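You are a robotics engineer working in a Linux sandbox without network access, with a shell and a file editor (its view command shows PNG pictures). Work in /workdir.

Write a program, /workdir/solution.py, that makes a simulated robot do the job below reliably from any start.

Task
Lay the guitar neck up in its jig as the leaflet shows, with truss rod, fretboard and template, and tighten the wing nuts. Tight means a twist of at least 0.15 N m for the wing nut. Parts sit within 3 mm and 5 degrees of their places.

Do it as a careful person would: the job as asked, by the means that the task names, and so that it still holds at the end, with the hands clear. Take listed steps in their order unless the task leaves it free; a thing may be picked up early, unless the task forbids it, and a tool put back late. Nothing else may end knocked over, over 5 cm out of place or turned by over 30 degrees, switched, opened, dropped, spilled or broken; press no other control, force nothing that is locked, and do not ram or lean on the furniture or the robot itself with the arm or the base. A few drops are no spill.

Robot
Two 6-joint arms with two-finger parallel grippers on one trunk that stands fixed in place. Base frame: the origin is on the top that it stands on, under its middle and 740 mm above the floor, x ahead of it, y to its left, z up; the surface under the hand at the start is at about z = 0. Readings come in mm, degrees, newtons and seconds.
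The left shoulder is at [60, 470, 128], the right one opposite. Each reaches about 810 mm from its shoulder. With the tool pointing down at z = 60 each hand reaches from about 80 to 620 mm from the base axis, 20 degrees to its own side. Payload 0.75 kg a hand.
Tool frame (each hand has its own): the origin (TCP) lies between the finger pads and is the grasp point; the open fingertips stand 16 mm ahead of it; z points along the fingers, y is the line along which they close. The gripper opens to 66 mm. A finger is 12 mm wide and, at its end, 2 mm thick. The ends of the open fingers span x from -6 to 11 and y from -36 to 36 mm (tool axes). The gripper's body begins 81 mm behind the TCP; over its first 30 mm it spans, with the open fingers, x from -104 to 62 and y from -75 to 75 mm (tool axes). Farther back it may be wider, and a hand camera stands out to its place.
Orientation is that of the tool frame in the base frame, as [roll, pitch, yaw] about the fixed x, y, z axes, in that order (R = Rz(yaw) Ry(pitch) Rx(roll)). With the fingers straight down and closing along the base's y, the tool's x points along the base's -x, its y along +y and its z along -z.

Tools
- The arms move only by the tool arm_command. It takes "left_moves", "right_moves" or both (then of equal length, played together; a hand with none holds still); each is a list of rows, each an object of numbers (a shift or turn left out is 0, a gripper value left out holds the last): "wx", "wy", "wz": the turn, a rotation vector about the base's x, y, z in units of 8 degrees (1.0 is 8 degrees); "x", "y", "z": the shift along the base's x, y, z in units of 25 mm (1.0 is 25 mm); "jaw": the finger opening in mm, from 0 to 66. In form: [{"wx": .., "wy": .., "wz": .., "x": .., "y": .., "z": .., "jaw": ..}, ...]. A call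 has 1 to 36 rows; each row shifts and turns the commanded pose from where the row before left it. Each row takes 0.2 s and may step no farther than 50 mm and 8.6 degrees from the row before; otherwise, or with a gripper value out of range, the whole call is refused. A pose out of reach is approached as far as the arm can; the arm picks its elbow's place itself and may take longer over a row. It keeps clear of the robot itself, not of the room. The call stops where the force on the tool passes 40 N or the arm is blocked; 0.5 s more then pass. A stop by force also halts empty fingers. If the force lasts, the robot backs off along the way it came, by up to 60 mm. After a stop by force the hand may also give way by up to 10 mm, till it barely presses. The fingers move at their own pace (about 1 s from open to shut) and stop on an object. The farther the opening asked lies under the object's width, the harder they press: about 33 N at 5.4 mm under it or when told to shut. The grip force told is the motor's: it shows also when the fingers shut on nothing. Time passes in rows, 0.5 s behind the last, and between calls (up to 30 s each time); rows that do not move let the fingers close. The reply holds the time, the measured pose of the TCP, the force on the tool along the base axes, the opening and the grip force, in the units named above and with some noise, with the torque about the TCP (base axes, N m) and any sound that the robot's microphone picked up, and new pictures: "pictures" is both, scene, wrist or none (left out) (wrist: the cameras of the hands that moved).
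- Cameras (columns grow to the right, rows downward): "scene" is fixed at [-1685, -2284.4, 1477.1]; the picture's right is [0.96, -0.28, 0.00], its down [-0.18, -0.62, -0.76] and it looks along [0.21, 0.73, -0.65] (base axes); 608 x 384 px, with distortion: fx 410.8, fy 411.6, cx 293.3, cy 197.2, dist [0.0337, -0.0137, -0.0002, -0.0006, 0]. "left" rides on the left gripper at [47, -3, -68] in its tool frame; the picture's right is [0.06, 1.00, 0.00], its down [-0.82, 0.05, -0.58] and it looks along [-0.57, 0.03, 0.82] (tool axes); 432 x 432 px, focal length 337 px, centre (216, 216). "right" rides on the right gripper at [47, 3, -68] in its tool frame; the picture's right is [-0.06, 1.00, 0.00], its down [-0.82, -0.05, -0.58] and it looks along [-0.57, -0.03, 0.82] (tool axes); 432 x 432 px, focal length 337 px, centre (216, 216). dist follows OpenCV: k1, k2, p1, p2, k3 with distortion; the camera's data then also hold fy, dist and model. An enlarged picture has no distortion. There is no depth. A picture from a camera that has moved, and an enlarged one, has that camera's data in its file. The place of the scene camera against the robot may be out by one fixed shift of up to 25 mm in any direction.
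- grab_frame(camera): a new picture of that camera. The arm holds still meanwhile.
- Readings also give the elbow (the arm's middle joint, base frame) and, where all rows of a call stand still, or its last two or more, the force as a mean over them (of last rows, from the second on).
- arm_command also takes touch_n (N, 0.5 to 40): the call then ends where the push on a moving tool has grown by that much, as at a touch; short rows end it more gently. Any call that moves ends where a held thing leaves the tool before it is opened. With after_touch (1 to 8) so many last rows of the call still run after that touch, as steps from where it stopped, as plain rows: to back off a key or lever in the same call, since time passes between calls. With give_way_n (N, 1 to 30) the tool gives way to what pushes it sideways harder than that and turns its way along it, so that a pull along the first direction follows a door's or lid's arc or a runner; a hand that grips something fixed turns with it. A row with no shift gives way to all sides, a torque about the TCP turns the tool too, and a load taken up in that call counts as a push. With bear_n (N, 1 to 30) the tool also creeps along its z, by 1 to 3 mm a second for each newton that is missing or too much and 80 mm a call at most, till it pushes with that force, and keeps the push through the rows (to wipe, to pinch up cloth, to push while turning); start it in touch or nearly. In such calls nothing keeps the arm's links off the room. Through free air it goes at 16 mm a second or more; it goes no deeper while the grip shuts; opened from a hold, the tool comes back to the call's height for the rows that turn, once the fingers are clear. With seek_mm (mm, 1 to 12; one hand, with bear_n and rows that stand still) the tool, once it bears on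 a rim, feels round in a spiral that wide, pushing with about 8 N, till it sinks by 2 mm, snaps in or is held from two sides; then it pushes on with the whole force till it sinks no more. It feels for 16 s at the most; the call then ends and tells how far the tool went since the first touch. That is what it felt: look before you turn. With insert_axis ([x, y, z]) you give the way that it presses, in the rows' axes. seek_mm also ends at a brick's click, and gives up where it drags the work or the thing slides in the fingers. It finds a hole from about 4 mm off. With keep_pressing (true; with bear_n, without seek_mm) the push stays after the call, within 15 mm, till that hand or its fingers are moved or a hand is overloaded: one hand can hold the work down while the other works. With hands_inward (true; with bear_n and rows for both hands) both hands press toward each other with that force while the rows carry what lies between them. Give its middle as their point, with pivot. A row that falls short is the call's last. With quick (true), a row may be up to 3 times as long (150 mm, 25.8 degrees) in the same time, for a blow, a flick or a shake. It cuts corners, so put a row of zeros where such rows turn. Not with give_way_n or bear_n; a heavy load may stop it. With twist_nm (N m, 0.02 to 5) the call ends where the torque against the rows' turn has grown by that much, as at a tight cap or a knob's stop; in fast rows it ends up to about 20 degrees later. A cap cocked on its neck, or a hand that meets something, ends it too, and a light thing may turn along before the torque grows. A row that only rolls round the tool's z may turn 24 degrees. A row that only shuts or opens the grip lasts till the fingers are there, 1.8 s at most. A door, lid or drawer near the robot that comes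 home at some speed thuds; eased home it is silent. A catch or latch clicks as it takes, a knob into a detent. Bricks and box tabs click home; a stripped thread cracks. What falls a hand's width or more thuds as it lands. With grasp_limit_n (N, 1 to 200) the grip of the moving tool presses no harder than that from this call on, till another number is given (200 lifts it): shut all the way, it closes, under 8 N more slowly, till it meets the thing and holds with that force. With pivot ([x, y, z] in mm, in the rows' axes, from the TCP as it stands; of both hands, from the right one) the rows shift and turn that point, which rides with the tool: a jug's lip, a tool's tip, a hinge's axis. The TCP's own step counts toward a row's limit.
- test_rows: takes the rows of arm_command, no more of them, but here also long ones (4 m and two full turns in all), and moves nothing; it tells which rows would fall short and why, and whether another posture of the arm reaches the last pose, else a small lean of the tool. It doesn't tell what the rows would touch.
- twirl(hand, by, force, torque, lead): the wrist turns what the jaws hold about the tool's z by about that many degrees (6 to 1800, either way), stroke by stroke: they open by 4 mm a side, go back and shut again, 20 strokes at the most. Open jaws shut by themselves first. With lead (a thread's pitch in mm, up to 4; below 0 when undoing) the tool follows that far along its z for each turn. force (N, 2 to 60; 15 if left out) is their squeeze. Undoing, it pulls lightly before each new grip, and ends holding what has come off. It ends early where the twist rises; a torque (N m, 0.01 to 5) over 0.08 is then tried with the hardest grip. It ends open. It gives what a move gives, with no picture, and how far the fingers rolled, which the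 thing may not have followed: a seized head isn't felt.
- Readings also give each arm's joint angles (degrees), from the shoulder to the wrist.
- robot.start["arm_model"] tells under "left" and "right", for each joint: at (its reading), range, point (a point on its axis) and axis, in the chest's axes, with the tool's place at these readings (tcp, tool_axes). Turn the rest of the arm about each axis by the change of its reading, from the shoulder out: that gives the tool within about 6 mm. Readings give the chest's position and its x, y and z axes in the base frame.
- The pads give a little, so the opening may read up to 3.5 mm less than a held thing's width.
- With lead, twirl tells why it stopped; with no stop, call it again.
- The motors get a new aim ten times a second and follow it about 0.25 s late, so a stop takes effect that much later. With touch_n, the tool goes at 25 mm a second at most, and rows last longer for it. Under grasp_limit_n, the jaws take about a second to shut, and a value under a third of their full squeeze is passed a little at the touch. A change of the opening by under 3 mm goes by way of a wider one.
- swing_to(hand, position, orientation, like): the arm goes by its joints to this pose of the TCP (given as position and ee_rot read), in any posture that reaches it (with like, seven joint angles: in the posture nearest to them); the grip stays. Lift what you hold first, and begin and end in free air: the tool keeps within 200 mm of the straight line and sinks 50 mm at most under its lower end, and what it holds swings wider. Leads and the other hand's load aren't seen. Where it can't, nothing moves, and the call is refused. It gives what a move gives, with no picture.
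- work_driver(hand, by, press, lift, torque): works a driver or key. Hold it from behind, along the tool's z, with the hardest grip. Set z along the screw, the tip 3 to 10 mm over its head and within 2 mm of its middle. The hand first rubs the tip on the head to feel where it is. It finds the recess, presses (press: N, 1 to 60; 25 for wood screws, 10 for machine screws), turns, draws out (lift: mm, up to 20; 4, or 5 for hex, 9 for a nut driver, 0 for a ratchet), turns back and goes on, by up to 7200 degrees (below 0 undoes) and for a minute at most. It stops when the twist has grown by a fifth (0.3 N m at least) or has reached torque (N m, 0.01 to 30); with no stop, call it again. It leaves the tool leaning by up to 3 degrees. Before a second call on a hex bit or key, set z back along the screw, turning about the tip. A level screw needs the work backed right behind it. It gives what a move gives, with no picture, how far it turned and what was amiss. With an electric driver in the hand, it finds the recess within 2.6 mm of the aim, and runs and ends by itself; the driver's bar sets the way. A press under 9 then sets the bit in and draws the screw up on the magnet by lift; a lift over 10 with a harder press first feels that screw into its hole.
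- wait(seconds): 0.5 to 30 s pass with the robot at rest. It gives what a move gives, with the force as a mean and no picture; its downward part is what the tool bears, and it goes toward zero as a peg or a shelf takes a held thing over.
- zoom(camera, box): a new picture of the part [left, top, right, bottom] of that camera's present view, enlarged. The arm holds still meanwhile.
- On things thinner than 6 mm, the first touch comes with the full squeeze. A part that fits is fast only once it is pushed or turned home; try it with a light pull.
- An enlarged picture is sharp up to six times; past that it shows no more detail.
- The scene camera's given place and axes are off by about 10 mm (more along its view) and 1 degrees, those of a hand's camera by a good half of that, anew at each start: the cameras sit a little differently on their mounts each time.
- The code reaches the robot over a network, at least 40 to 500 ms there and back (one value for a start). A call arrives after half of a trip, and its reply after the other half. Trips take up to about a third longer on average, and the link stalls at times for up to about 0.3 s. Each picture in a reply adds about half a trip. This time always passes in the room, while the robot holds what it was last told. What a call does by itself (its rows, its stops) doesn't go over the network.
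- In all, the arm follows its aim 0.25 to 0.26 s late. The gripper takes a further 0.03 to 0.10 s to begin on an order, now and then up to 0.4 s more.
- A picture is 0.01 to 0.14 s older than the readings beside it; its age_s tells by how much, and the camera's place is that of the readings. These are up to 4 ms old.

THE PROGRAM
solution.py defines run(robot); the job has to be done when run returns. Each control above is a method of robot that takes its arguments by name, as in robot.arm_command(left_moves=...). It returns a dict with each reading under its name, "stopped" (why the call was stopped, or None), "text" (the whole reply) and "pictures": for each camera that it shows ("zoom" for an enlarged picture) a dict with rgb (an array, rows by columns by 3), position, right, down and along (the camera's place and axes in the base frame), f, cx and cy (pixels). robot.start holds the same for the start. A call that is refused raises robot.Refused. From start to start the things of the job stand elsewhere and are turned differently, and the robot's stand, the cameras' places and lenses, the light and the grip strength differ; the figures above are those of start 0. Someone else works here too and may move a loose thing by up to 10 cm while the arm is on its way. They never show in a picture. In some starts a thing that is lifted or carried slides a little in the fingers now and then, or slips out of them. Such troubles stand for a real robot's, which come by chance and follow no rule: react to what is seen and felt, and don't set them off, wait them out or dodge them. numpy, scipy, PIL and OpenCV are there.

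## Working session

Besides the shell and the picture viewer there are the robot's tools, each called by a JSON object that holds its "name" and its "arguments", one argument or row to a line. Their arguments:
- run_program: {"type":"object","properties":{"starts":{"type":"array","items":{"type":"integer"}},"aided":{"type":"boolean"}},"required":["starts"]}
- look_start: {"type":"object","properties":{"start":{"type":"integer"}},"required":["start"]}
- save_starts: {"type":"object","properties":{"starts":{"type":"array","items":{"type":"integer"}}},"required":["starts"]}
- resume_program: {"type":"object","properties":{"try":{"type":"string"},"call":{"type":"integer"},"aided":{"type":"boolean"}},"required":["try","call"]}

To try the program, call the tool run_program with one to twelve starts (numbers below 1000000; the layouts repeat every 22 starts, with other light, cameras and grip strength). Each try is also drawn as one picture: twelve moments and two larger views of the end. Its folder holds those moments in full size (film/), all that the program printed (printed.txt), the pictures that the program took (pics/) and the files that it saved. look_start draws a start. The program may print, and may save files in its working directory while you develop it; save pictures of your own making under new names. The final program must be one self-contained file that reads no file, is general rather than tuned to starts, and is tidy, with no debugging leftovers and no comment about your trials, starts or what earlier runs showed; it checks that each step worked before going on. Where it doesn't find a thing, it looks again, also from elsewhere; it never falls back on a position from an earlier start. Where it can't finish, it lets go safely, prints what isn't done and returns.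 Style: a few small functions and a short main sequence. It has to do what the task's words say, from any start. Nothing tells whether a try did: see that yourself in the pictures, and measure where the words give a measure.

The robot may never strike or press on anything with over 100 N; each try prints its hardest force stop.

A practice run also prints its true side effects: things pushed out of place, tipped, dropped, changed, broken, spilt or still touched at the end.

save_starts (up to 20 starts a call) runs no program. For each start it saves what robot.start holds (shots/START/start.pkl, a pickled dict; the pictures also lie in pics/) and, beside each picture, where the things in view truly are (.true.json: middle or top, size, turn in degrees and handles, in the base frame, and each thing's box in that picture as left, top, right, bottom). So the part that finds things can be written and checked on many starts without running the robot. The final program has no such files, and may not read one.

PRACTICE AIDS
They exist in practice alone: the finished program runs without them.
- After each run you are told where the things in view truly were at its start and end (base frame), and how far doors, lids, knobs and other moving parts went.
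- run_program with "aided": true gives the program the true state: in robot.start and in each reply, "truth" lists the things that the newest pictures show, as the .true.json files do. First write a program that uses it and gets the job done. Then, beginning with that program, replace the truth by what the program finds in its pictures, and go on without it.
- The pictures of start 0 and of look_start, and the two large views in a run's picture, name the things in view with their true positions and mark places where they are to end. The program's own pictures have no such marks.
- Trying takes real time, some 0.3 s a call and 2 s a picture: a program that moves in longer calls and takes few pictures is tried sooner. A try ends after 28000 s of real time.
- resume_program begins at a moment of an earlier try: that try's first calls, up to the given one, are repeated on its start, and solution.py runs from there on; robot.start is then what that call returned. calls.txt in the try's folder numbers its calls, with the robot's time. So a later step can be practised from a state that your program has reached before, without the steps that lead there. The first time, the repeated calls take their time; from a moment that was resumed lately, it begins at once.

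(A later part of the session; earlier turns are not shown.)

```bash
cd /workdir; ls runs | tail -8; sed -n 1,400p runs/018_start3/printed.txt | cut -c1-230 | grep -v "look left\|look right\|relook\|search\|TRUE" | tail -150
```

```text
016_start5
016_start7
016_start9
017_start3
018_start19
018_start2
018_start3
018_start8
[177 326s] TAKE pin 1 True
[182 335s] settle right [-0.15  0.62  0.25  0.24 -0.03 -0.19] lag [-0.33  0.4   0.29 -0.2  -0.01 -0.54]
[189 346s] settle right [-0.03 -0.22 -0.07  0.01 -0.31  0.31] lag [-0.41  0.51  0.27 -0.12 -0.11 -0.34]
[190 347s] lower 8.1 tool [350.37 -20.97  70.83] give [-0.52  0.28 -0.21  0.13  0.19 -0.16] F [1.6, 2.1, 2.4] M [-0.09, -0.01, 0.05] w 4.7
[191 349s] lower 6.2 tool [349.87 -20.65  65.15] give [-0.99  0.64  0.27  0.13  0.19 -0.16] F [0.8, 1.5, 1.1] M [-0.06, 0.03, 0.1] w 4.7
[191 349s] INSERT pin 1 True [-0.77 -1.3  -0.37 -0.35  0.13 -0.36]
[192 351s] jaw 24 tool [349.76 -20.85  64.64] give [-1.08  0.44 -0.23 -0.06  0.07 -0.16] F [1.5, 0.8, 1.0] M [0.05, 0.0, 0.08] w 24.4
[193 353s] lift 45.0 tool [349.86 -20.31 107.66] give [ -4.3   -0.71 -19.45  -2.1    1.55   0.12] F [0.4, 0.2, -3.8] M [0.06, -0.03, 0.03] w 24.4
[196 357s] found at pin 1 [ 0.08 -0.15 -2.67 -0.07  0.1   0.  ]
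[196 357s] SEATED pin 1 True [ 1.82 -1.13 -0.2   0.04  0.   -0.  ]
[196 357s] CHECKPOINT pin 1 cpu 59
[196 357s] plan block (198.7,-1.6,-0.2 yaw 0.16 tilt 0.01) ('right', 32, '(0.0,1.0,20.5 yaw 90.00 tilt 0.00)', '(318.3,-358.6,-0.1 yaw -86.80 tilt 0.00)')
[203 370s] settle right [ 0.48 -0.36 -0.83 -0.07 -0.03 -0.14] lag [-0.42  0.45  0.15 -0.08  0.18 -0.51]
[204 372s] lower 36.4 tool [197.41   0.64  20.49] give [-0.74  0.31  0.12 -0.07  0.11 -0.04] F [0.4, -0.7, 2.3] M [-0.06, 0.0, 0.07] w 54.2
[204 372s] close in True [ 0.23 -0.93  0.18  0.08 -0.02 -0.07]
[205 374s] jaw 0 tool [197.02   0.05  18.59] give [-1.13 -0.28 -1.79  0.03  0.11  0.06] F [0.9, 1.9, 4.9] M [-0.19, 0.03, 0.04] w 31.3
[206 376s] lift 45.0 tool [198.02   0.41  61.95] give [ -3.5   -4.71 -17.89  -2.36   0.57  -0.08] F [0.3, -0.9, -3.7] M [0.03, -0.02, 0.02] w 31.3
[206 376s] TAKE block True
[211 384s] settle right [-1.72 -0.59 -2.3   0.02  0.42  0.15] lag [-0.32  0.19 -0.13 -0.33  0.32 -0.09]
[212 386s] lower 13.3 tool [ 320.23 -357.21   20.45] give [-0.48  0.87  2.01  0.09  0.   -0.11] F [-1.6, -1.2, 9.6] M [-0.1, 0.15, 0.04] w 31.3
[213 389s] jaw 54 tool [ 320.72 -357.53   20.54] give [ 0.02  0.58  2.12  0.   -0.2  -0.01] F [1.6, 1.0, -0.2] M [-0.02, 0.05, 0.01] w 54.0
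[214 391s] lift 45.0 tool [ 322.49 -357.05   67.17] give [-6.14 -0.99 -9.77 -0.62  1.44 -0.32] F [1.1, -0.2, -3.1] M [0.0, -0.07, -0.07] w 54.0
[216 393s] CHECKPOINT SET DOWN block(319.3,-358.0,-0.1 yaw -87.02 tilt 0.00) cpu 63
[216 393s] plan board (533.4,226.5,11.9 yaw -92.62 tilt 0.00) ('left', 49.5, '(1.0,0.0,17.3 yaw 0.00 tilt 0.00)', '(364.3,155.2,39.9 yaw -89.92 tilt 0.06)')
[225 408s] settle left [-0.35 -1.12 -0.29 -0.07  0.14  0.07] lag [-0.23  0.43  0.32 -0.34 -0.04 -0.27]
[226 410s] lower 10.1 tool [532.76 226.12  30.05] give [-0.62  0.12  0.52 -0.05  0.04  0.07] F [-0.1, 0.8, 1.8] M [0.01, -0.03, -0.04] w 65.9
[226 410s] close in True [-0.68  0.54  0.8   0.04  0.01  0.04]
[227 412s] jaw 0 tool [531.87 225.51  29.46] give [-1.51 -0.48 -0.08 -0.24  0.16  0.17] F [3.2, -0.8, 6.7] M [0.18, 0.25, -0.04] w 48.8
[228 414s] lift 45.0 tool [531.93 225.34  69.53] give [ -5.67  -0.74 -22.29   0.92   2.55  -0.08] F [0.9, -0.5, -4.8] M [-0.04, -0.08, 0.04] w 48.8
[228 414s] TAKE board True
[234 425s] settle left [ 0.58  0.15 -0.98  0.03 -0.01 -0.  ] lag [-0.18  0.3   0.33 -0.3   0.07 -0.23]
[240 434s] settle left [-0.07 -0.41 -0.16 -0.06  0.23 -0.03] lag [-0.18  0.27  0.36 -0.26  0.03 -0.15]
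[241 436s] lower 8.2 tool [364.78 154.34  67.16] give [ 0.2  -0.46 -1.08  0.03 -0.11  0.02] F [0.6, 0.1, 1.6] M [0.07, 0.0, -0.13] w 48.8
[242 438s] lower 7.1 tool [364.19 154.82  60.08] give [-0.35  0.   -1.07  0.03 -0.02  0.02] F [1.2, -0.7, 1.2] M [0.05, 0.01, -0.05] w 48.8
[243 439s] lower 6.9 tool [364.6  154.52  57.58] give [ 0.07 -0.31  3.3  -0.07 -0.11  0.03] F [-1.2, 1.2, 9.1] M [0.22, 0.32, -0.11] w 48.8
[243 439s] INSERT board True [ 0.04  0.09  0.29  0.24 -0.03  0.05]
[244 441s] jaw 66 tool [365.41 153.9   54.68] give [ 0.9  -0.93  0.41 -0.27 -0.1   0.23] F [0.1, 0.8, 1.7] M [-0.01, -0.08, 0.0] w 65.6
[245 443s] lift 45.0 tool [366.81 153.19 100.49] give [ -4.31   1.35 -14.55   1.4    1.43  -0.05] F [0.1, -0.2, -3.1] M [-0.08, 0.02, 0.0] w 65.6
[248 446s] found at board [ 0.06  0.36  0.15 -0.06 -0.02  0.08]
[248 446s] SEATED board True [ 0.07  0.39  0.04 -0.02 -0.    0.08]
[248 446s] CHECKPOINT board cpu 67
[251 450s] neck at [ 0.75 -0.54  0.14  0.01 -0.    0.01]
[251 450s] plan template (552.8,-280.4,12.0 yaw -75.64 tilt 0.01) ('right', 54, '(-1.0,1.4,17.3 yaw -176.00 tilt 0.00)', '(364.9,-167.5,34.2 yaw -89.89 tilt 0.06)')
[256 458s] settle right [ 0.5  -0.35  3.25 -0.1  -0.39 -0.1 ] lag [-0.36  0.57 -0.18 -0.09  0.32 -0.29]
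[257 460s] lower 6.5 tool [ 552.66 -278.2    29.21] give [-0.25  0.12 -0.55 -0.03  0.1  -0.  ] F [1.1, -0.3, 1.7] M [-0.08, 0.08, 0.08] w 66.2
[257 460s] close in True [ 0.75 -0.74 -0.15  0.44  0.22  0.08]
[258 462s] jaw 0 tool [ 552.36 -277.79   28.01] give [-0.54  0.52 -1.75 -0.06  0.19 -0.  ] F [-1.7, -1.1, 4.1] M [-0.02, -0.09, 0.04] w 52.4
[259 465s] lift 45.0 tool [ 552.48 -278.14   67.88] give [ -5.58   0.68 -22.21  -0.83   2.16   0.06] F [0.3, -0.6, -3.3] M [0.03, -0.02, -0.02] w 52.4
[259 465s] TAKE template True
[264 473s] settle right [ 1.3   0.24  0.55 -0.28  0.09 -0.21] lag [-0.31  0.24  0.44 -0.02 -0.25 -0.43]
[266 475s] settle right [ 0.16  0.16 -0.23 -0.04 -0.14  0.08] lag [-0.37  0.22  0.41  0.12 -0.13 -0.48]
[267 477s] lower 8.2 tool [ 367.09 -167.55   55.48] give [ 0.45  0.06 -0.48 -0.3  -0.03 -0.1 ] F [0.4, -1.7, 2.4] M [-0.07, 0.06, 0.09] w 51.4
[268 479s] lower 6.5 tool [ 367.   -167.53   51.87] give [ 0.37  0.09  2.37 -0.19 -0.12 -0.08] F [0.0, -0.3, 6.7] M [-0.07, -0.03, 0.04] w 51.3
[268 479s] INSERT template True [ 0.15  0.17  0.92 -0.02 -0.15 -0.2 ]
[269 481s] jaw 66 tool [ 365.39 -167.49   52.29] give [-1.23  0.08  2.76 -0.32  0.17 -0.13] F [-1.6, -1.0, 0.7] M [0.0, 0.02, -0.06] w 66.0
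[270 483s] lift 45.0 tool [ 367.92 -166.21   96.45] give [ -2.91  -1.1  -15.55  -1.5    1.11  -0.34] F [1.2, 0.7, -2.9] M [0.06, -0.06, -0.08] w 66.0
[273 486s] found at template [ 0.35  0.71 -0.2  -0.1   0.03  0.01]
[273 486s] SEATED template True [ 0.38  0.62 -0.03 -0.04 -0.   -0.02]
[273 486s] CHECKPOINT template cpu 71
[273 486s] plan bar 0 (511.7,-124.7,-0.1 yaw 78.16 tilt 0.01) None
[273 486s] plan bar 1 (507.0,-54.4,-0.2 yaw 87.08 tilt 0.01) ('left', 24, '(3.4,7.2,22.9 yaw -90.00 tilt 32.10)', '(364.6,270.2,45.8 yaw 90.10 tilt 0.05)')
[273 486s] plan bar 1 (507.0,-54.4,-0.2 yaw 87.08 tilt 0.01) ('left', 24, '(3.4,7.2,22.9 yaw -90.00 tilt 32.10)', '(364.6,270.2,45.8 yaw 90.10 tilt 0.05)')
[282 504s] settle left [ 0.29  1.1   0.99  0.2  -0.04 -0.15] lag [-0.22  0.92  0.34  0.07  0.11 -0.22]
[283 506s] lower 15.6 tool [499.85 -51.75  28.75] give [-0.44 -1.24  5.12 -0.44  0.06 -0.15] F [1.8, -1.4, 2.5] M [0.08, 0.07, -0.05] w 41.7
[283 506s] close in True [ 2.59  2.96  4.99 -0.49  0.03  0.26]
[284 507s] jaw 0 tool [500.1  -51.22  27.56] give [-0.23 -0.77  3.91 -0.22 -0.26 -0.08] F [-1.3, 2.1, 4.0] M [0.09, 0.08, 0.0] w 23.7
[285 510s] lift 45.0 tool [500.68 -50.81  67.57] give [ -3.7    0.07 -23.63   1.6    1.37   0.08] F [-0.2, 0.3, -2.7] M [-0.05, -0.07, 0.04] w 23.2
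[285 510s] TAKE bar 1 True
[290 519s] settle left [-0.8   1.03 -5.7   0.65  0.76 -0.05] lag [-0.12  0.18  0.19 -0.15  0.1   0.07]
[293 523s] settle left [-0.31  0.05 -0.66  0.05  0.07 -0.2 ] lag [-0.09  0.16  0.09 -0.23  0.23  0.31]
[294 524s] lower 8.7 tool [356.02 270.56  98.68] give [-0.68 -0.11  0.76  0.09  0.09 -0.34] F [0.6, -0.2, 2.3] M [0.06, 0.07, -0.03] w 23.2
[295 526s] lower 5.2 tool [356.71 270.23  92.85] give [-0.07 -0.53  0.01  0.01  0.1  -0.29] F [0.9, -0.9, 3.3] M [0.04, 0.06, 0.01] w 23.2
[296 528s] lower 5.8 tool [355.83 270.71  86.03] give [-1.06 -0.14 -1.07  0.09  0.1  -0.44] F [0.5, -1.3, 2.2] M [0.08, 0.06, 0.0] w 23.2
[297 529s] lower 6.8 tool [356.63 270.18  80.21] give [-0.35 -0.75 -0.18  0.09  0.1  -0.43] F [0.1, -1.0, 2.9] M [0.09, 0.06, 0.03] w 23.2
[298 531s] lower 5.8 tool [356.85 270.55  74.3 ] give [-0.24 -0.46 -0.37  0.    0.01 -0.28] F [0.2, 0.5, 4.1] M [0.06, 0.11, -0.02] w 23.2
[298 531s] INSERT bar 1 True [ 0.08  0.66  0.39  0.23 -0.    0.  ]
[299 532s] jaw 42 tool [355.42 270.13  73.4 ] give [-1.63 -0.86 -1.27 -0.23  0.43 -0.04] F [-0.7, 0.3, 0.4] M [-0.01, -0.05, 0.02] w 41.9
[300 535s] lift 45.0 tool [355.91 268.77 121.55] give [ -4.93   0.86 -11.33   0.77   1.46  -0.21] F [0.0, -1.1, -3.7] M [-0.06, -0.08, 0.02] w 41.9
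[303 538s] found at bar 1 [-0.25  0.48 -0.64  0.29  0.77  0.07]
[303 538s] SEATED bar 1 True [-0.19  0.17 -0.03  0.1   0.01 -0.  ]
[303 538s] CHECKPOINT bar 1 cpu 76
[303 538s] plan bar 0 (511.8,-124.8,-0.1 yaw 78.19 tilt 0.00) ('right', 24, '(0.0,7.4,20.8 yaw -90.00 tilt 30.00)', '(365.0,70.1,45.9 yaw 90.09 tilt 0.05)')
[303 538s] plan bar 0 (511.8,-124.8,-0.1 yaw 78.19 tilt 0.00) ('right', 24, '(0.0,7.4,20.8 yaw -90.00 tilt 30.00)', '(365.0,70.1,45.9 yaw 90.09 tilt 0.05)')
[309 549s] settle right [-0.22  0.71  2.1   0.09  0.    0.13] lag [-0.41  0.4   0.52 -0.06 -0.26 -0.21]
[310 551s] lower 14.5 tool [ 506.44 -124.12   21.39] give [-0.26  0.52  0.27 -0.   -0.   -0.1 ] F [2.0, 0.4, 1.9] M [-0.08, 0.07, 0.01] w 41.9
[310 551s] close in True [ 0.4   0.51  0.64 -0.23  0.05 -0.18]
[311 553s] jaw 0 tool [ 505.13 -123.81   19.89] give [-1.56  0.83 -1.24 -0.23  0.15 -0.16] F [-1.0, -3.0, 3.5] M [0.07, 0.09, 0.07] w 23.0
[312 555s] lift 45.0 tool [ 505.75 -123.74   61.4 ] give [ -5.01  -1.52 -21.93  -1.58   1.89  -0.51] F [1.1, -0.2, -5.3] M [0.04, -0.11, -0.01] w 23.0
[312 555s] TAKE bar 0 True
[317 563s] settle right [ 1.01  0.73  1.49  0.41 -0.3   0.08] lag [-0.37  0.68  0.21  0.1   0.27 -0.37]
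[321 568s] settle right [-0.39 -0.09 -4.05 -0.65 -0.   -0.1 ] lag [-0.33  0.21  1.13  0.14 -0.51 -0.16]
[322 570s] lower 12.1 tool [357.6   70.04  87.75] give [-0.17  0.1  -0.42 -0.06  0.2  -0.11] F [-0.1, -2.4, 1.2] M [0.01, 0.07, 0.08] w 23.0
[323 572s] lower 7.5 tool [357.33  70.17  79.02] give [-0.4   0.45 -1.69 -0.32  0.3  -0.16] F [-3.1, -7.8, 0.3] M [0.0, 0.03, 0.05] w 23.0
[324 574s] lower 8.7 tool [357.32  69.54  68.73] give [-0.39  0.2  -3.33 -0.32  0.19 -0.06] F [2.4, 4.4, 1.6] M [-0.06, 0.06, 0.08] w 23.0
[325 576s] lower 10.3 tool [357.7   70.67  65.25] give [-0.06  1.47  3.46 -0.16 -0.41  0.03] F [2.3, 6.3, 7.9] M [-0.22, 0.24, 0.01] w 23.0
[325 576s] INSERT bar 0 True [-0.48  0.31 -0.06  0.44  0.3  -0.06]
[326 578s] jaw 42 tool [357.71  70.17  65.46] give [-0.06  0.97  3.66 -0.25 -0.41 -0.03] F [0.5, 1.0, -0.8] M [-0.09, 0.03, 0.02] w 41.8
[327 580s] lift 45.0 tool [357.93  70.   111.36] give [-3.19 -0.3  -6.78 -0.45  0.36 -0.53] F [-3.8, -9.3, -2.3] M [0.04, -0.11, -0.05] w 41.8
[330 583s] found at bar 0 [ 0.15 -0.13 -0.79 -0.4  -0.28 -0.06]
[330 583s] SEATED bar 0 True [ 0.45 -0.35 -0.11 -0.19  0.   -0.17]
[330 583s] CHECKPOINT bar 0 cpu 81
[330 583s] plan nut 0 (458.0,550.5,0.0 yaw 139.29 tilt 0.00) ('left', 14.2, '(-1.0,0.0,16.5 yaw 180.00 tilt 0.00)', '(410.7,270.3,68.2 yaw -89.91 tilt 0.05)')
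[330 583s] plan nut 1 (278.0,445.5,0.0 yaw -158.04 tilt 0.00) ('left', 14.2, '(-1.0,0.0,16.5 yaw 180.00 tilt 0.00)', '(410.7,270.3,68.2 yaw -89.91 tilt 0.05)')
[330 583s] plan nut 2 (174.5,489.0,0.0 yaw -88.39 tilt 0.00) None
[330 583s] plan nut 3 (50.0,352.5,0.0 yaw 153.21 tilt 0.00) None
[330 583s] plan nut 1 (278.0,445.5,0.0 yaw -158.04 tilt 0.00) ('left', 14.2, '(-1.0,0.0,16.5 yaw 180.00 tilt 0.00)', '(410.7,270.3,68.2 yaw -89.91 tilt 0.05)')
[333 588s] sweep 0.52 [2 4] -20
[333 588s]    nut True None (278.7,446.5,0.0 yaw -178.04 tilt 0.00)
[333 588s] plan nut 1 (278.7,446.5,0.0 yaw -178.04 tilt 0.00) ('left', 14.2, '(-1.0,0.0,16.5 yaw 180.00 tilt 0.00)', '(410.7,270.3,68.2 yaw -89.91 tilt 0.05)')
[335 590s] sweep 0.55 [-1  2] 0
[335 590s]    nut True None (279.7,446.2,0.0 yaw -178.04 tilt 0.00)
[337 593s] sweep 0.41 [ 0 -2] 0
[337 593s]    nut True None (279.3,446.1,-0.0 yaw -178.04 tilt 0.00)
[339 597s] settle left [ 0.47 -0.53  0.55 -0.32 -0.18 -0.01] lag [ 0.01  0.19 -0.09 -0.27  0.17 -0.04]
[340 600s] lower 26.5 tool [279.76 446.42  16.19] give [-0.18 -0.18  3.53 -0.09  0.15  0.02] F [-5.0, 1.4, 20.2] M [-0.24, 0.24, -0.11] w 28.0
[340 600s] found at left [ 0.    0.   -0.37  0.    0.    0.  ]
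[341 600s] sweep 0.48 [ 0 -1] 0
[341 600s]    nut True None (279.4,446.1,-0.0 yaw -178.04 tilt 0.00)
[341 600s] close in True [-0.23 -0.19 -0.19  0.14 -0.2   0.15]
[342 602s] jaw 0 tool [281.09 445.29  16.37] give [ 0.72 -1.28  3.43 -0.19 -0.15  0.12] F [-3.6, -0.2, 21.9] M [0.02, 0.37, 0.07] w 13.2
[343 604s] lift 45.0 tool [282.48 445.35  63.83] give [-6.66 -0.59 -7.62 -0.2   1.51 -0.02] F [-0.5, -0.5, -4.4] M [0.04, -0.08, -0.03] w 13.2
[343 604s] TAKE nut 1 True
[347 610s] sweep 0.59 [ 0 -1] 0
[347 610s]    nut True left (-1.0,-0.0,-16.4 yaw 179.97 tilt 0.28)
[348 613s] settle left [ 0.03 -1.93  2.05 -0.24 -0.21 -0.04] lag [-0.17  0.35  0.09 -0.38  0.12 -0.15]
[349 613s] sweep 0.65 [-1  0] 0
[349 613s]    nut True left (-0.9,-0.1,-16.5 yaw -179.99 tilt 0.28)
[350 613s] sweep 0.60 [0 1] 0
[350 613s]    nut True left (-0.8,-0.1,-16.4 yaw -179.98 tilt 0.26)
[355 624s] settle left [-0.07  1.05  0.73  0.06 -0.09 -0.  ] lag [-0.19  0.22  0.25 -0.19 -0.08 -0.18]
[356 625s] lower 7.3 tool [410.39 270.47  86.98] give [-0.02 -0.25  0.49 -0.03 -0.06  0.01] F [0.9, -0.1, 2.5] M [0.06, 0.07, -0.08] w 13.2
[357 627s] lower 4.5 tool [410.59 270.98  84.88] give [ 0.2   0.24  2.89  0.07 -0.06  0.01] F [0.8, 1.3, 9.6] M [0.13, 0.21, -0.07] w 13.2
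[357 627s] INSERT nut 1 True [0.2  0.18 0.25 0.01 0.04 0.02]
[358 630s] TURN nut 1 0.2 False z 5.6 tool [409.36 270.77  83.68] give [-0.62 -0.33  4.89 -0.15 -0.07  0.79] F [-0.8, 1.2, 13.4] M [0.12, 0.2, 0.05] w 13.2 roll 154.4
[360 636s] settle left [-0.02 -0.7  -0.55 -0.19 -0.04 -0.13] lag [-0.2   0.2   0.17 -0.35  0.16  0.  ]
[361 639s] TURN nut 1 0.2 False z 5.1 tool [410.77 270.49  84.89] give [ 0.42 -0.65  0.91 -0.24 -0.17  0.95] F [-0.8, 1.4, 6.8] M [0.13, 0.1, 0.06] w 13.1 roll 154.1
[363 644s] settle left [-0.13  0.89  0.24 -0.09 -0.05  0.13] lag [-0.08  0.36 -0.02 -0.41  0.27  0.02]
[364 649s] TURN nut 1 0.2 False z 4.6 tool [410.57 270.58  83.88] give [ 0.13  1.05  1.21 -0.34 -0.16  1.03] F [1.8, 0.1, 7.8] M [0.14, 0.15, 0.1] w 13.2 roll 154.3
[366 654s] settle left [-0.22 -1.27  0.65  0.22  0.03 -0.18] lag [-0.34  0.26  0.27 -0.22 -0.05 -0.15]
[367 657s] TURN nut 1 0.2 False z 4.1 tool [410.17 270.37  83.29] give [-0.4  -1.36 -1.49 -0.12  0.02  0.81] F [-1.3, 1.1, 1.6] M [-0.03, 0.0, 0.11] w 13.3 roll 154.2
[370 664s] settle left [-1.12 -0.99  0.44  0.01 -0.05 -0.17] lag [-0.24  0.43  0.01 -0.25 -0.07 -0.25]
[371 668s] TURN nut 1 0.2 False z 3.6 tool [410.67 270.38  81.43] give [-0.44 -0.76 -3.23  0.09  0.32  1.09] F [2.7, -0.7, 0.2] M [0.13, -0.01, 0.11] w 13.2 roll 154.1
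[373 673s] settle left [ 0.08 -0.1  -0.15  0.   -0.05 -0.13] lag [-0.26  0.42 -0.01 -0.21  0.   -0.16]
[374 676s] TURN nut 1 0.2 False z 3.1 tool [411.17 270.49  82.89] give [ 0.91 -0.06 -1.69 -0.05 -0.18  0.93] F [-1.5, 1.6, 0.4] M [-0.09, -0.24, 0.07] w 12.9 roll 154.2
[376 682s] settle left [ 0.87  0.39  0.15 -0.08  0.05  0.09] lag [-0.1   0.34  0.15 -0.32 -0.08 -0.04]
[377 685s] TURN nut 1 0.2 False z 2.6 tool [411.37 270.49  81.88] give [ 1.92  0.44 -1.89 -0.24 -0.17  0.95] F [0.7, 1.2, -0.2] M [-0.08, -0.07, 0.05] w 13.2 roll 154.4
[379 690s] settle left [-0.72 -0.48 -0.06  0.11 -0.16 -0.09] lag [-0.3   0.45 -0.03 -0.13  0.08 -0.23]
[380 694s] TURN nut 1 0.2 False z 2.1 tool [409.67 270.38  81.63] give [-1.39 -0.55 -1.9   0.2   0.3   0.96] F [-1.3, 0.9, 1.9] M [-0.03, -0.1, 0.1] w 13.2 roll 154.1
[382 699s] settle left [-0.73  0.29  0.3  -0.09 -0.05  0.22] lag [-0.29  0.66 -0.28 -0.19  0.2  -0.42]
[383 702s] TURN nut 1 0.2 False z 1.6 tool [410.37 270.4   81.41] give [-0.69  0.25 -1.6   0.07  0.11  1.26] F [2.4, 0.2, 1.0] M [0.13, 0.01, 0.07] w 13.3 roll 154.1
```

```bash
cd /workdir; cat runs/018_start19/printed.txt | cut -c1-260 | grep -v "relook\|search" | sed -n 10,75p
```

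```text
[22 30s] plan neck (156.1,-65.3,-0.0 yaw -89.00 tilt 0.00) ('right', 51.3, '(16.0,0.0,19.5 yaw 180.00 tilt 0.00)', '(319.8,-39.3,17.8 yaw -90.51 tilt 0.01)')
[24 54s] look right jig:0.38 neck:1.00
[24 54s]     TRUE neck [155.0, -63.0, 13.0] yaw -88.0 tilt 0 z [0.0, 26.0] est (156.5,-62.2,0.0 yaw -88.99 tilt 0.01)
[26 56s] look right jig:1.00 neck:1.00
[26 56s]     TRUE neck [155.0, -63.0, 13.0] yaw -88.0 tilt 0 z [0.0, 26.0] est (156.5,-62.8,0.1 yaw -88.86 tilt 0.02)
[27 59s] settle right [0.32 0.53 0.99 0.03 0.2  0.05] lag [-0.16  0.25  0.3  -0.42 -0.1   0.03]
[28 61s] lower 22.4 tool [155.65 -79.23  20.96] give [-1.02  0.26  0.66 -0.01  0.19 -0.02] F [-0.1, 2.0, 2.1] M [-0.05, -0.01, -0.01] w 65.9
[28 61s] close in True [-0.39 -1.09  1.38 -0.08 -0.03 -0.19]
[29 63s] jaw 0 tool [155.64 -79.3   20.69] give [-1.02  0.16  0.36 -0.11  0.29 -0.12] F [0.5, -3.1, 5.2] M [0.19, -0.14, 0.02] w 50.9
[30 65s] lift 45.0 tool [155.69 -79.62  59.19] give [ -3.87  -6.73 -20.97  -2.78   0.96   0.06] F [-0.7, 0.4, -10.0] M [0.3, -0.09, -0.11] w 51.1
[30 65s] TAKE neck True
[31 65s] look right neck:0.67 neck in hand moved [ 0.54  0.01 -3.12  0.29 -4.87 -0.18]
[31 65s]     TRUE neck [153.0, -64.0, 53.0] yaw -88.0 tilt 4 z [18.0, 88.0] est (154.9,-64.4,40.7 yaw -88.86 tilt 4.00)
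[33 70s] look right jig:1.00 neck:0.68 neck in hand moved [ 0.69 -0.02 -0.64 -0.28 -5.58  0.2 ]
[33 70s]     TRUE neck [318.0, -39.0, 61.0] yaw -90.0 tilt 5 z [18.0, 104.0] est (319.4,-40.7,47.1 yaw -90.94 tilt 5.34)
[35 72s] look left jig:0.89 neck:1.00 rod:0.97 board:0.85 bar 0:1.00 neck in hand moved [-0.74  0.02 -0.09 -0.01  0.11 -0.03]
[39 80s] settle right [ 1.76  0.39 -0.93 -0.03 -0.28 -0.86] lag [-0.9   0.56  0.19 -0.55  0.25 -0.19]
[40 80s] look right jig:1.00 neck:0.89 neck in hand moved [-0.13 -0.   -0.12 -0.03 -0.22  0.02]
[40 80s]     TRUE neck [316.0, -38.0, 46.0] yaw -89.0 tilt 0 z [32.0, 61.0] est (317.6,-40.4,33.3 yaw -89.50 tilt 0.31)
[41 80s] look left jig:0.86 neck:1.00 rod:1.00 neck in hand moved [-0.22  0.   -0.11  0.02 -0.03  0.01]
[46 90s] settle right [-2.05  2.23 -1.31  0.38  0.13  0.22] lag [-1.52 -0.28  0.09 -0.8   0.44 -0.15]
[47 91s] lower 9.2 tool [321.8  -54.73  51.13] give [ 1.19 -1.07  9.39  0.02  0.02 -0.14] F [1.0, -9.1, 21.9] M [0.64, 0.51, 0.12] w 51.1
[48 108s] NOTE arm_command None the right tool went since the first touch: [-6.3, -8.0, -4.9]
[48 108s] SOUGHT tool [315.54 -63.18  45.75] give [0. 0. 0. 0. 0. 0.] F [-4.7, 6.3, 3.0] M [-0.26, 0.27, 0.53] w 51.3
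[49 110s] lower 6.0 tool [316.02 -63.28  45.78] give [ 0.51 -0.08  6.02  0.49 -0.21  0.04] F [-2.6, 8.5, 10.6] M [-0.23, 0.38, 0.64] w 51.3
[50 116s] NOTE arm_command stopped in row 2 (right hand): it sank and bears again, or is held from two sides; the commanded pose is now the measured one the right tool went since the first touch: [3.9, -4.7, -2.9] / stopped in row 2 (right hand): it sank and b
[50 116s] SOUGHT tool [320.1  -67.73  43.24] give [0. 0. 0. 0. 0. 0.] F [-4.9, -6.7, -3.3] M [0.23, -0.15, 0.04] w 51.4
[51 118s] lower 6.0 tool [319.99 -67.72  43.25] give [-0.1 -0.   6.  -0.   0.  -0. ] F [-3.7, -5.2, 4.8] M [-0.04, -0.1, -0.04] w 51.4
[52 135s] NOTE arm_command None the right tool went since the first touch: [-0.4, -5.0, -0.3]
[52 135s] SOUGHT tool [319.34 -72.53  43.04] give [0. 0. 0. 0. 0. 0.] F [1.1, 5.2, 2.9] M [0.0, 0.01, -0.99] w 51.2
[52 135s] INSERT neck False [20.76 -0.18  5.3   0.05 -2.14  0.2 ]
[53 137s] lift 25.0 tool [325.93 -76.52  60.26] give [  1.67  -7.33 -23.22  -3.14   0.98   1.07] F [-0.1, 0.7, -8.2] M [-0.02, -0.07, -0.44] w 51.2
[54 137s] look right jig:0.15 neck:0.92 neck in hand moved [ 0.22 -0.13 -0.32 -0.22 -0.44  0.48]
[54 137s]     TRUE neck [323.0, -58.0, 53.0] yaw -89.0 tilt 3 z [22.0, 84.0] est (325.5,-65.0,40.3 yaw -89.48 tilt 3.04)
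[56 139s] look left jig:0.80 neck:1.00 rod:0.95 board:0.81 neck in hand moved [-3.3  -0.03 -0.69 -0.02  0.05 -0.01]
[59 144s] settle right [ 0.48 -0.22  1.16  0.24  0.15  0.2 ] lag [-0.99  0.08  0.02 -0.71  0.79 -0.7 ]
[60 144s] look right jig:1.00 neck:0.75 neck in hand moved [-0.44 -0.05 -0.22  0.05 -0.49  0.14]
[60 144s]     TRUE neck [318.0, -38.0, 44.0] yaw -90.0 tilt 0 z [29.0, 59.0] est (319.7,-39.9,30.5 yaw -90.82 tilt 0.26)
[61 144s] look left jig:0.95 neck:1.00 rod:1.00 neck in hand moved [ 0.08 -0.03 -0.1  -0.02 -0.09  0.02]
[66 154s] settle right [-0.03  0.38 -0.32 -0.11  0.06  0.26] lag [-0.9  -0.58  0.34 -0.82  0.27  0.37]
[67 155s] lower 8.3 tool [319.08 -56.69  49.4 ] give [-0.47 -0.7   7.69 -0.15 -0.02 -0.32] F [-4.1, -10.2, 20.0] M [0.78, -0.58, -0.12] w 51.2
[68 172s] NOTE arm_command None the right tool went since the first touch: [-8.8, -9.0, -3.4]
[68 172s] SOUGHT tool [310.37 -65.6   46.58] give [0. 0. 0. 0. 0. 0.] F [-7.4, -10.4, 9.1] M [1.0, -1.35, -0.03] w 51.2
[69 174s] lower 6.0 tool [310.36 -65.6   46.49] give [ 0.    0.    5.9   0.1  -0.01 -0.  ] F [-4.4, -7.4, 14.5] M [0.66, -1.0, -0.24] w 51.2
[70 191s] NOTE arm_command None the right tool went since the first touch: [-0.3, -3.0, -0.9]
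[70 191s] SOUGHT tool [309.95 -68.54  45.56] give [0. 0. 0. 0. 0. 0.] F [6.7, 11.6, 6.9] M [-0.18, 0.12, -0.03] w 51.2
[70 191s] INSERT neck False [ 15.22 -10.4    6.89  -4.36  -6.96  -2.48]
[71 192s] lift 25.0 tool [310.29 -68.42  61.17] give [ -4.6   -3.03 -24.5   -2.19   0.93  -0.35] F [2.9, 7.9, -11.3] M [0.07, -0.64, -0.35] w 51.2
[72 192s] look right jig:0.48 neck:0.70 neck in hand moved [-0.03  0.08 -1.26  1.29 -3.78 -0.45]
[72 192s]     TRUE neck [308.0, -49.0, 53.0] yaw -92.0 tilt 5 z [17.0, 90.0] est (309.2,-54.6,40.4 yaw -92.35 tilt 4.89)
[74 195s] look left jig:0.78 neck:1.00 rod:0.97 board:0.89 neck in hand moved [-2.29  0.   -0.73 -0.01 -0.   -0.01]
[79 203s] settle right [ 2.85 -2.12 -2.54 -0.01  0.1  -1.3 ] lag [-1.   -0.38  0.06 -0.89  0.73 -0.62]
[80 203s] look right jig:0.90 neck:0.78 neck in hand moved [-0.05 -0.01 -0.1  -0.11 -0.74 -0.03]
[80 203s]     TRUE neck [315.0, -36.0, 48.0] yaw -89.0 tilt 1 z [29.0, 68.0] est (316.8,-37.5,34.5 yaw -89.24 tilt 0.78)
[81 203s] look left jig:1.00 neck:1.00 rod:1.00 neck in hand moved [ 0.16  0.01 -0.16 -0.03 -0.18 -0.03]
[86 213s] settle right [ 1.8  -1.66 -5.11 -0.87 -0.01 -0.47] lag [-0.3  -1.25 -0.38 -0.64  1.46 -1.77]
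[87 215s] NOTE arm_command stopped in row 7 (right hand): the force on the tool passed its limit at 43 N (the readings are from after the stop); the commanded pose is now the measured one stops so far: 1, the hardest at 43 N / stopped in row 7 (right hand): th
[87 215s] lower 13.4 tool [318.25 -55.4   54.7 ] give [0. 0. 0. 0. 0. 0.] F [-0.9, -1.7, -2.1] M [-0.03, -0.03, 0.06] w 50.9
[87 215s] INSERT neck False [-1.59 -1.78 18.35 -0.02  0.77  0.47]
[88 217s] NOTE arm_command None stops so far: 1, the hardest at 43 N
[88 217s] lift 25.0 tool [319.55 -53.2   74.73] give [ -3.72  -0.88 -20.79  -1.85   1.29   0.13] F [1.0, 2.9, -7.6] M [-0.05, 0.05, -0.06] w 51.0
[89 217s] look right jig:1.00 neck:0.53 neck in hand moved [ 0.09  0.03 -0.09 -0.18 -0.34 -0.04]
[89 217s]     TRUE neck [317.0, -34.0, 69.0] yaw -89.0 tilt 1 z [52.0, 87.0] est (318.7,-36.4,56.1 yaw -89.60 tilt 0.99)
[90 219s] NOTE swing_to None stops so far: 1, the hardest at 43 N
[91 219s] look left jig:0.74 neck:1.00 rod:1.00 board:0.90 neck in hand moved [-1.04 -0.   -0.35 -0.01 -0.   -0.01]
[92 220s] NOTE swing_to None stops so far: 1, the hardest at 43 N
```

```bash
cd /workdir; for d in runs/01[3-8]_*; do echo "== $d"; grep -h "plan neck\|TAKE neck\|INSERT neck\|SEATED neck" $d/printed.txt | cut -c1-200 | head -4;  grep -h "neck in hand moved" $d/printed.txt | sed 's/.*neck in hand moved//' | head -2 | tr '\n' ' '; echo; done 2>/dev/null | head -150
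```

```text
== runs/013_start0
[22 29s] plan neck (231.1,135.6,-0.0 yaw -88.99 tilt 0.00) ('left', '(25.0,0.0,19.5 yaw 0.00 tilt 0.00)', '(362.0,160.7,17.8 yaw -90.07 tilt 0.01)')
[30 73s] TAKE neck True
[46 98s] INSERT neck True [ 0.12 -0.35  0.87  0.05 -0.06  0.02]
[51 105s] SEATED neck True [ 0.54  0.33  0.1   0.01 -0.01 -0.02]
 [-0.93 -0.09 -1.83  0.11 -0.21 -0.11]  [-0.06  0.03  0.04  0.08  0.04  0.04] 
== runs/013_start1
[22 32s] plan neck (218.6,76.9,0.0 yaw -92.19 tilt 0.00) ('left', '(25.0,0.0,19.5 yaw 0.00 tilt 0.00)', '(362.6,111.9,17.8 yaw -90.08 tilt 0.01)')
[33 82s] TAKE neck True
[49 116s] INSERT neck True [ 0.36 -0.65  0.02  0.19 -0.11 -0.  ]
[54 123s] SEATED neck True [ 0.56 -0.25  0.07  0.04 -0.02 -0.04]
 [-0.63  0.01 -1.5  -0.5  -0.16  0.13]  [ 0.24 -0.02  0.06  0.11 -0.11  0.  ] 
== runs/013_start12
[22 32s] plan neck (152.8,72.2,-0.0 yaw 80.29 tilt 0.00) ('right', '(25.0,0.0,19.5 yaw 0.00 tilt 0.00)', '(365.1,-41.0,17.8 yaw -90.51 tilt 0.00)')
[31 78s] TAKE neck True
[49 123s] INSERT neck True [-0.42  0.47 -0.33  0.25  0.13  0.11]
[54 131s] SEATED neck True [-0.53  0.31 -0.07  0.01 -0.04 -0.03]
 [ 0.03 -0.11 -0.4  -0.01 -0.48 -0.35]  [0.07 0.04 0.04 0.15 0.04 0.08] 
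== runs/013_start2
[22 31s] plan neck (222.6,-77.4,-0.0 yaw -87.63 tilt 0.00) ('right', '(17.0,0.0,19.5 yaw 180.00 tilt 0.00)', '(364.8,-40.2,17.8 yaw -90.27 tilt 0.01)')
[30 76s] TAKE neck True
[45 103s] INSERT neck True [ 0.19 -0.22  0.27 -0.08  0.11 -0.09]
[50 110s] SEATED neck True [-0.08  0.3   0.02  0.02 -0.01 -0.11]
 [-0.35 -0.05  0.09  0.42 -0.28 -0.09]  [-0.52  0.05  0.03 -0.21  0.07 -0.01] 
== runs/014_start2

== runs/015_start3
[116 262s] plan neck (171.1,-31.1,-0.0 yaw -95.10 tilt 0.00) ('left', '(25.0,0.0,19.5 yaw 0.00 tilt 0.00)', '(365.2,62.6,17.8 yaw -89.86 tilt 0.02)')
[125 280s] TAKE neck True
[141 309s] INSERT neck True [ 0.91  0.2   0.4  -0.02 -0.18  0.04]
[146 317s] SEATED neck True [ 0.7   0.14  0.08 -0.01  0.    0.05]
 [-0.39  0.06 -0.43 -0.21 -0.08  0.2 ]  [ 0.1  -0.01 -0.06  0.08 -0.03  0.  ] 
== runs/015_start5
[157 263s] plan neck (191.4,-45.2,0.0 yaw -77.37 tilt 0.01) ('left', '(25.0,0.0,19.5 yaw 0.00 tilt 0.00)', '(367.6,59.2,17.8 yaw -89.95 tilt 0.03)')
[168 282s] TAKE neck True
[181 302s] INSERT neck True [-0.04 -0.27 -0.04  0.1  -0.13  0.07]
[186 309s] SEATED neck True [ 0.2  -0.14  0.06 -0.   -0.03 -0.02]
 [-0.03  0.2  -1.58 -0.19  0.02  0.44]  [ 0.17 -0.04 -0.09  0.08 -0.   -0.05] 
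== runs/015_start7
[51 112s] plan neck (221.6,147.5,-0.0 yaw -92.49 tilt 0.00) ('left', '(25.0,0.0,19.5 yaw 0.00 tilt 0.00)', '(375.2,65.1,17.9 yaw -89.75 tilt 0.01)')
[60 127s] TAKE neck True
[77 153s] INSERT neck True [ 0.33  0.01 -0.55  0.04 -0.31 -0.02]
[82 160s] SEATED neck True [-0.17 -0.09  0.02  0.09  0.02  0.13]
 [-1.08  0.2   0.31 -0.38 -0.05  0.47] nut 0 in hand moved [ 0.   -0.01 -0.01 -0.    0.   -0.01]  [-0.36 -0.03  0.1   0.12 -0.06 -0.01] nut 0 in hand moved [ 0.01 -0.02 -0.06 -0.01 -0.07 -0.02] 
== runs/015_start9
[101 230s] plan neck (150.9,-4.8,-0.0 yaw 96.12 tilt 0.00) ('right', '(25.0,0.0,19.5 yaw 0.00 tilt 0.00)', '(368.9,-38.1,17.8 yaw -90.26 tilt 0.01)')
[111 248s] TAKE neck True
[127 282s] INSERT neck True [-0.34 -0.67 -0.5   0.24 -0.04 -0.09]
[132 291s] SEATED neck True [-0.66 -0.18 -0.02 -0.02  0.   -0.16]
 [-0.93 -0.07 -1.3  -0.04 -0.49 -0.31] nut 2 in hand moved [-0. -0.  0. -0. -0. -0.]  [-0.02  0.01 -0.03  0.11 -0.02  0.02] nut 2 in hand moved [ 0.   -0.   -0.01  0.01 -0.    0.  ] 
== runs/016_start3

== runs/016_start5

== runs/016_start7

== runs/016_start9

== runs/017_start3

== runs/018_start19
[22 30s] plan neck (156.1,-65.3,-0.0 yaw -89.00 tilt 0.00) ('right', 51.3, '(16.0,0.0,19.5 yaw 180.00 tilt 0.00)', '(319.8,-39.3,17.8 yaw -90.51 tilt 0.01)')
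[30 65s] TAKE neck True
[52 135s] INSERT neck False [20.76 -0.18  5.3   0.05 -2.14  0.2 ]
[70 191s] INSERT neck False [ 15.22 -10.4    6.89  -4.36  -6.96  -2.48]
 [ 0.54  0.01 -3.12  0.29 -4.87 -0.18]  [ 0.69 -0.02 -0.64 -0.28 -5.58  0.2 ] 
== runs/018_start2
[22 31s] plan neck (222.7,-77.4,-0.0 yaw -87.61 tilt 0.00) ('right', 51.3, '(16.0,0.0,19.5 yaw 180.00 tilt 0.00)', '(364.6,-40.0,17.8 yaw -90.27 tilt 0.01)')
[30 66s] TAKE neck True
[43 86s] INSERT neck True [-0.26 -0.59  0.6  -0.03  0.05 -0.11]
[48 93s] SEATED neck True [-0.17 -0.06  0.01  0.05 -0.01 -0.11]
 [-0.41 -0.05 -1.51  0.43 -0.12 -0.11]  [-0.58  0.04 -0.05 -0.16  0.04 -0.01] 
== runs/018_start3
[22 34s] plan neck (171.4,-31.6,0.0 yaw -95.09 tilt 0.00) ('left', 51.3, '(26.0,0.0,19.5 yaw 0.00 tilt 0.00)', '(365.1,62.3,17.8 yaw -89.86 tilt 0.02)')
[32 74s] TAKE neck True
[47 100s] INSERT neck True [ 0.83 -0.43  0.45  0.15 -0.14 -0.07]
[52 108s] SEATED neck True [ 0.67 -0.26  0.07  0.05 -0.   -0.01]
 [-2.15  0.03 -2.67 -0.21 -0.67  0.2 ]  [ 0.03 -0.01  0.    0.06 -0.04 -0.  ] 
== runs/018_start8
[44 88s] plan neck (174.5,-16.7,-0.0 yaw 95.00 tilt 0.00) ('right', 51.3, '(26.0,0.0,19.5 yaw 0.00 tilt 0.00)', '(372.5,-34.2,17.8 yaw -89.44 tilt 0.01)')
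[53 111s] TAKE neck True
[66 139s] INSERT neck True [-0.54  0.19 -0.59  0.04 -0.23  0.08]
[71 148s] SEATED neck True [-0.87  0.52  0.05 -0.01 -0.01  0.01]
 [0. 0. 0. 0. 0. 0.]  [0. 0. 0. 0. 0. 0.] 
```

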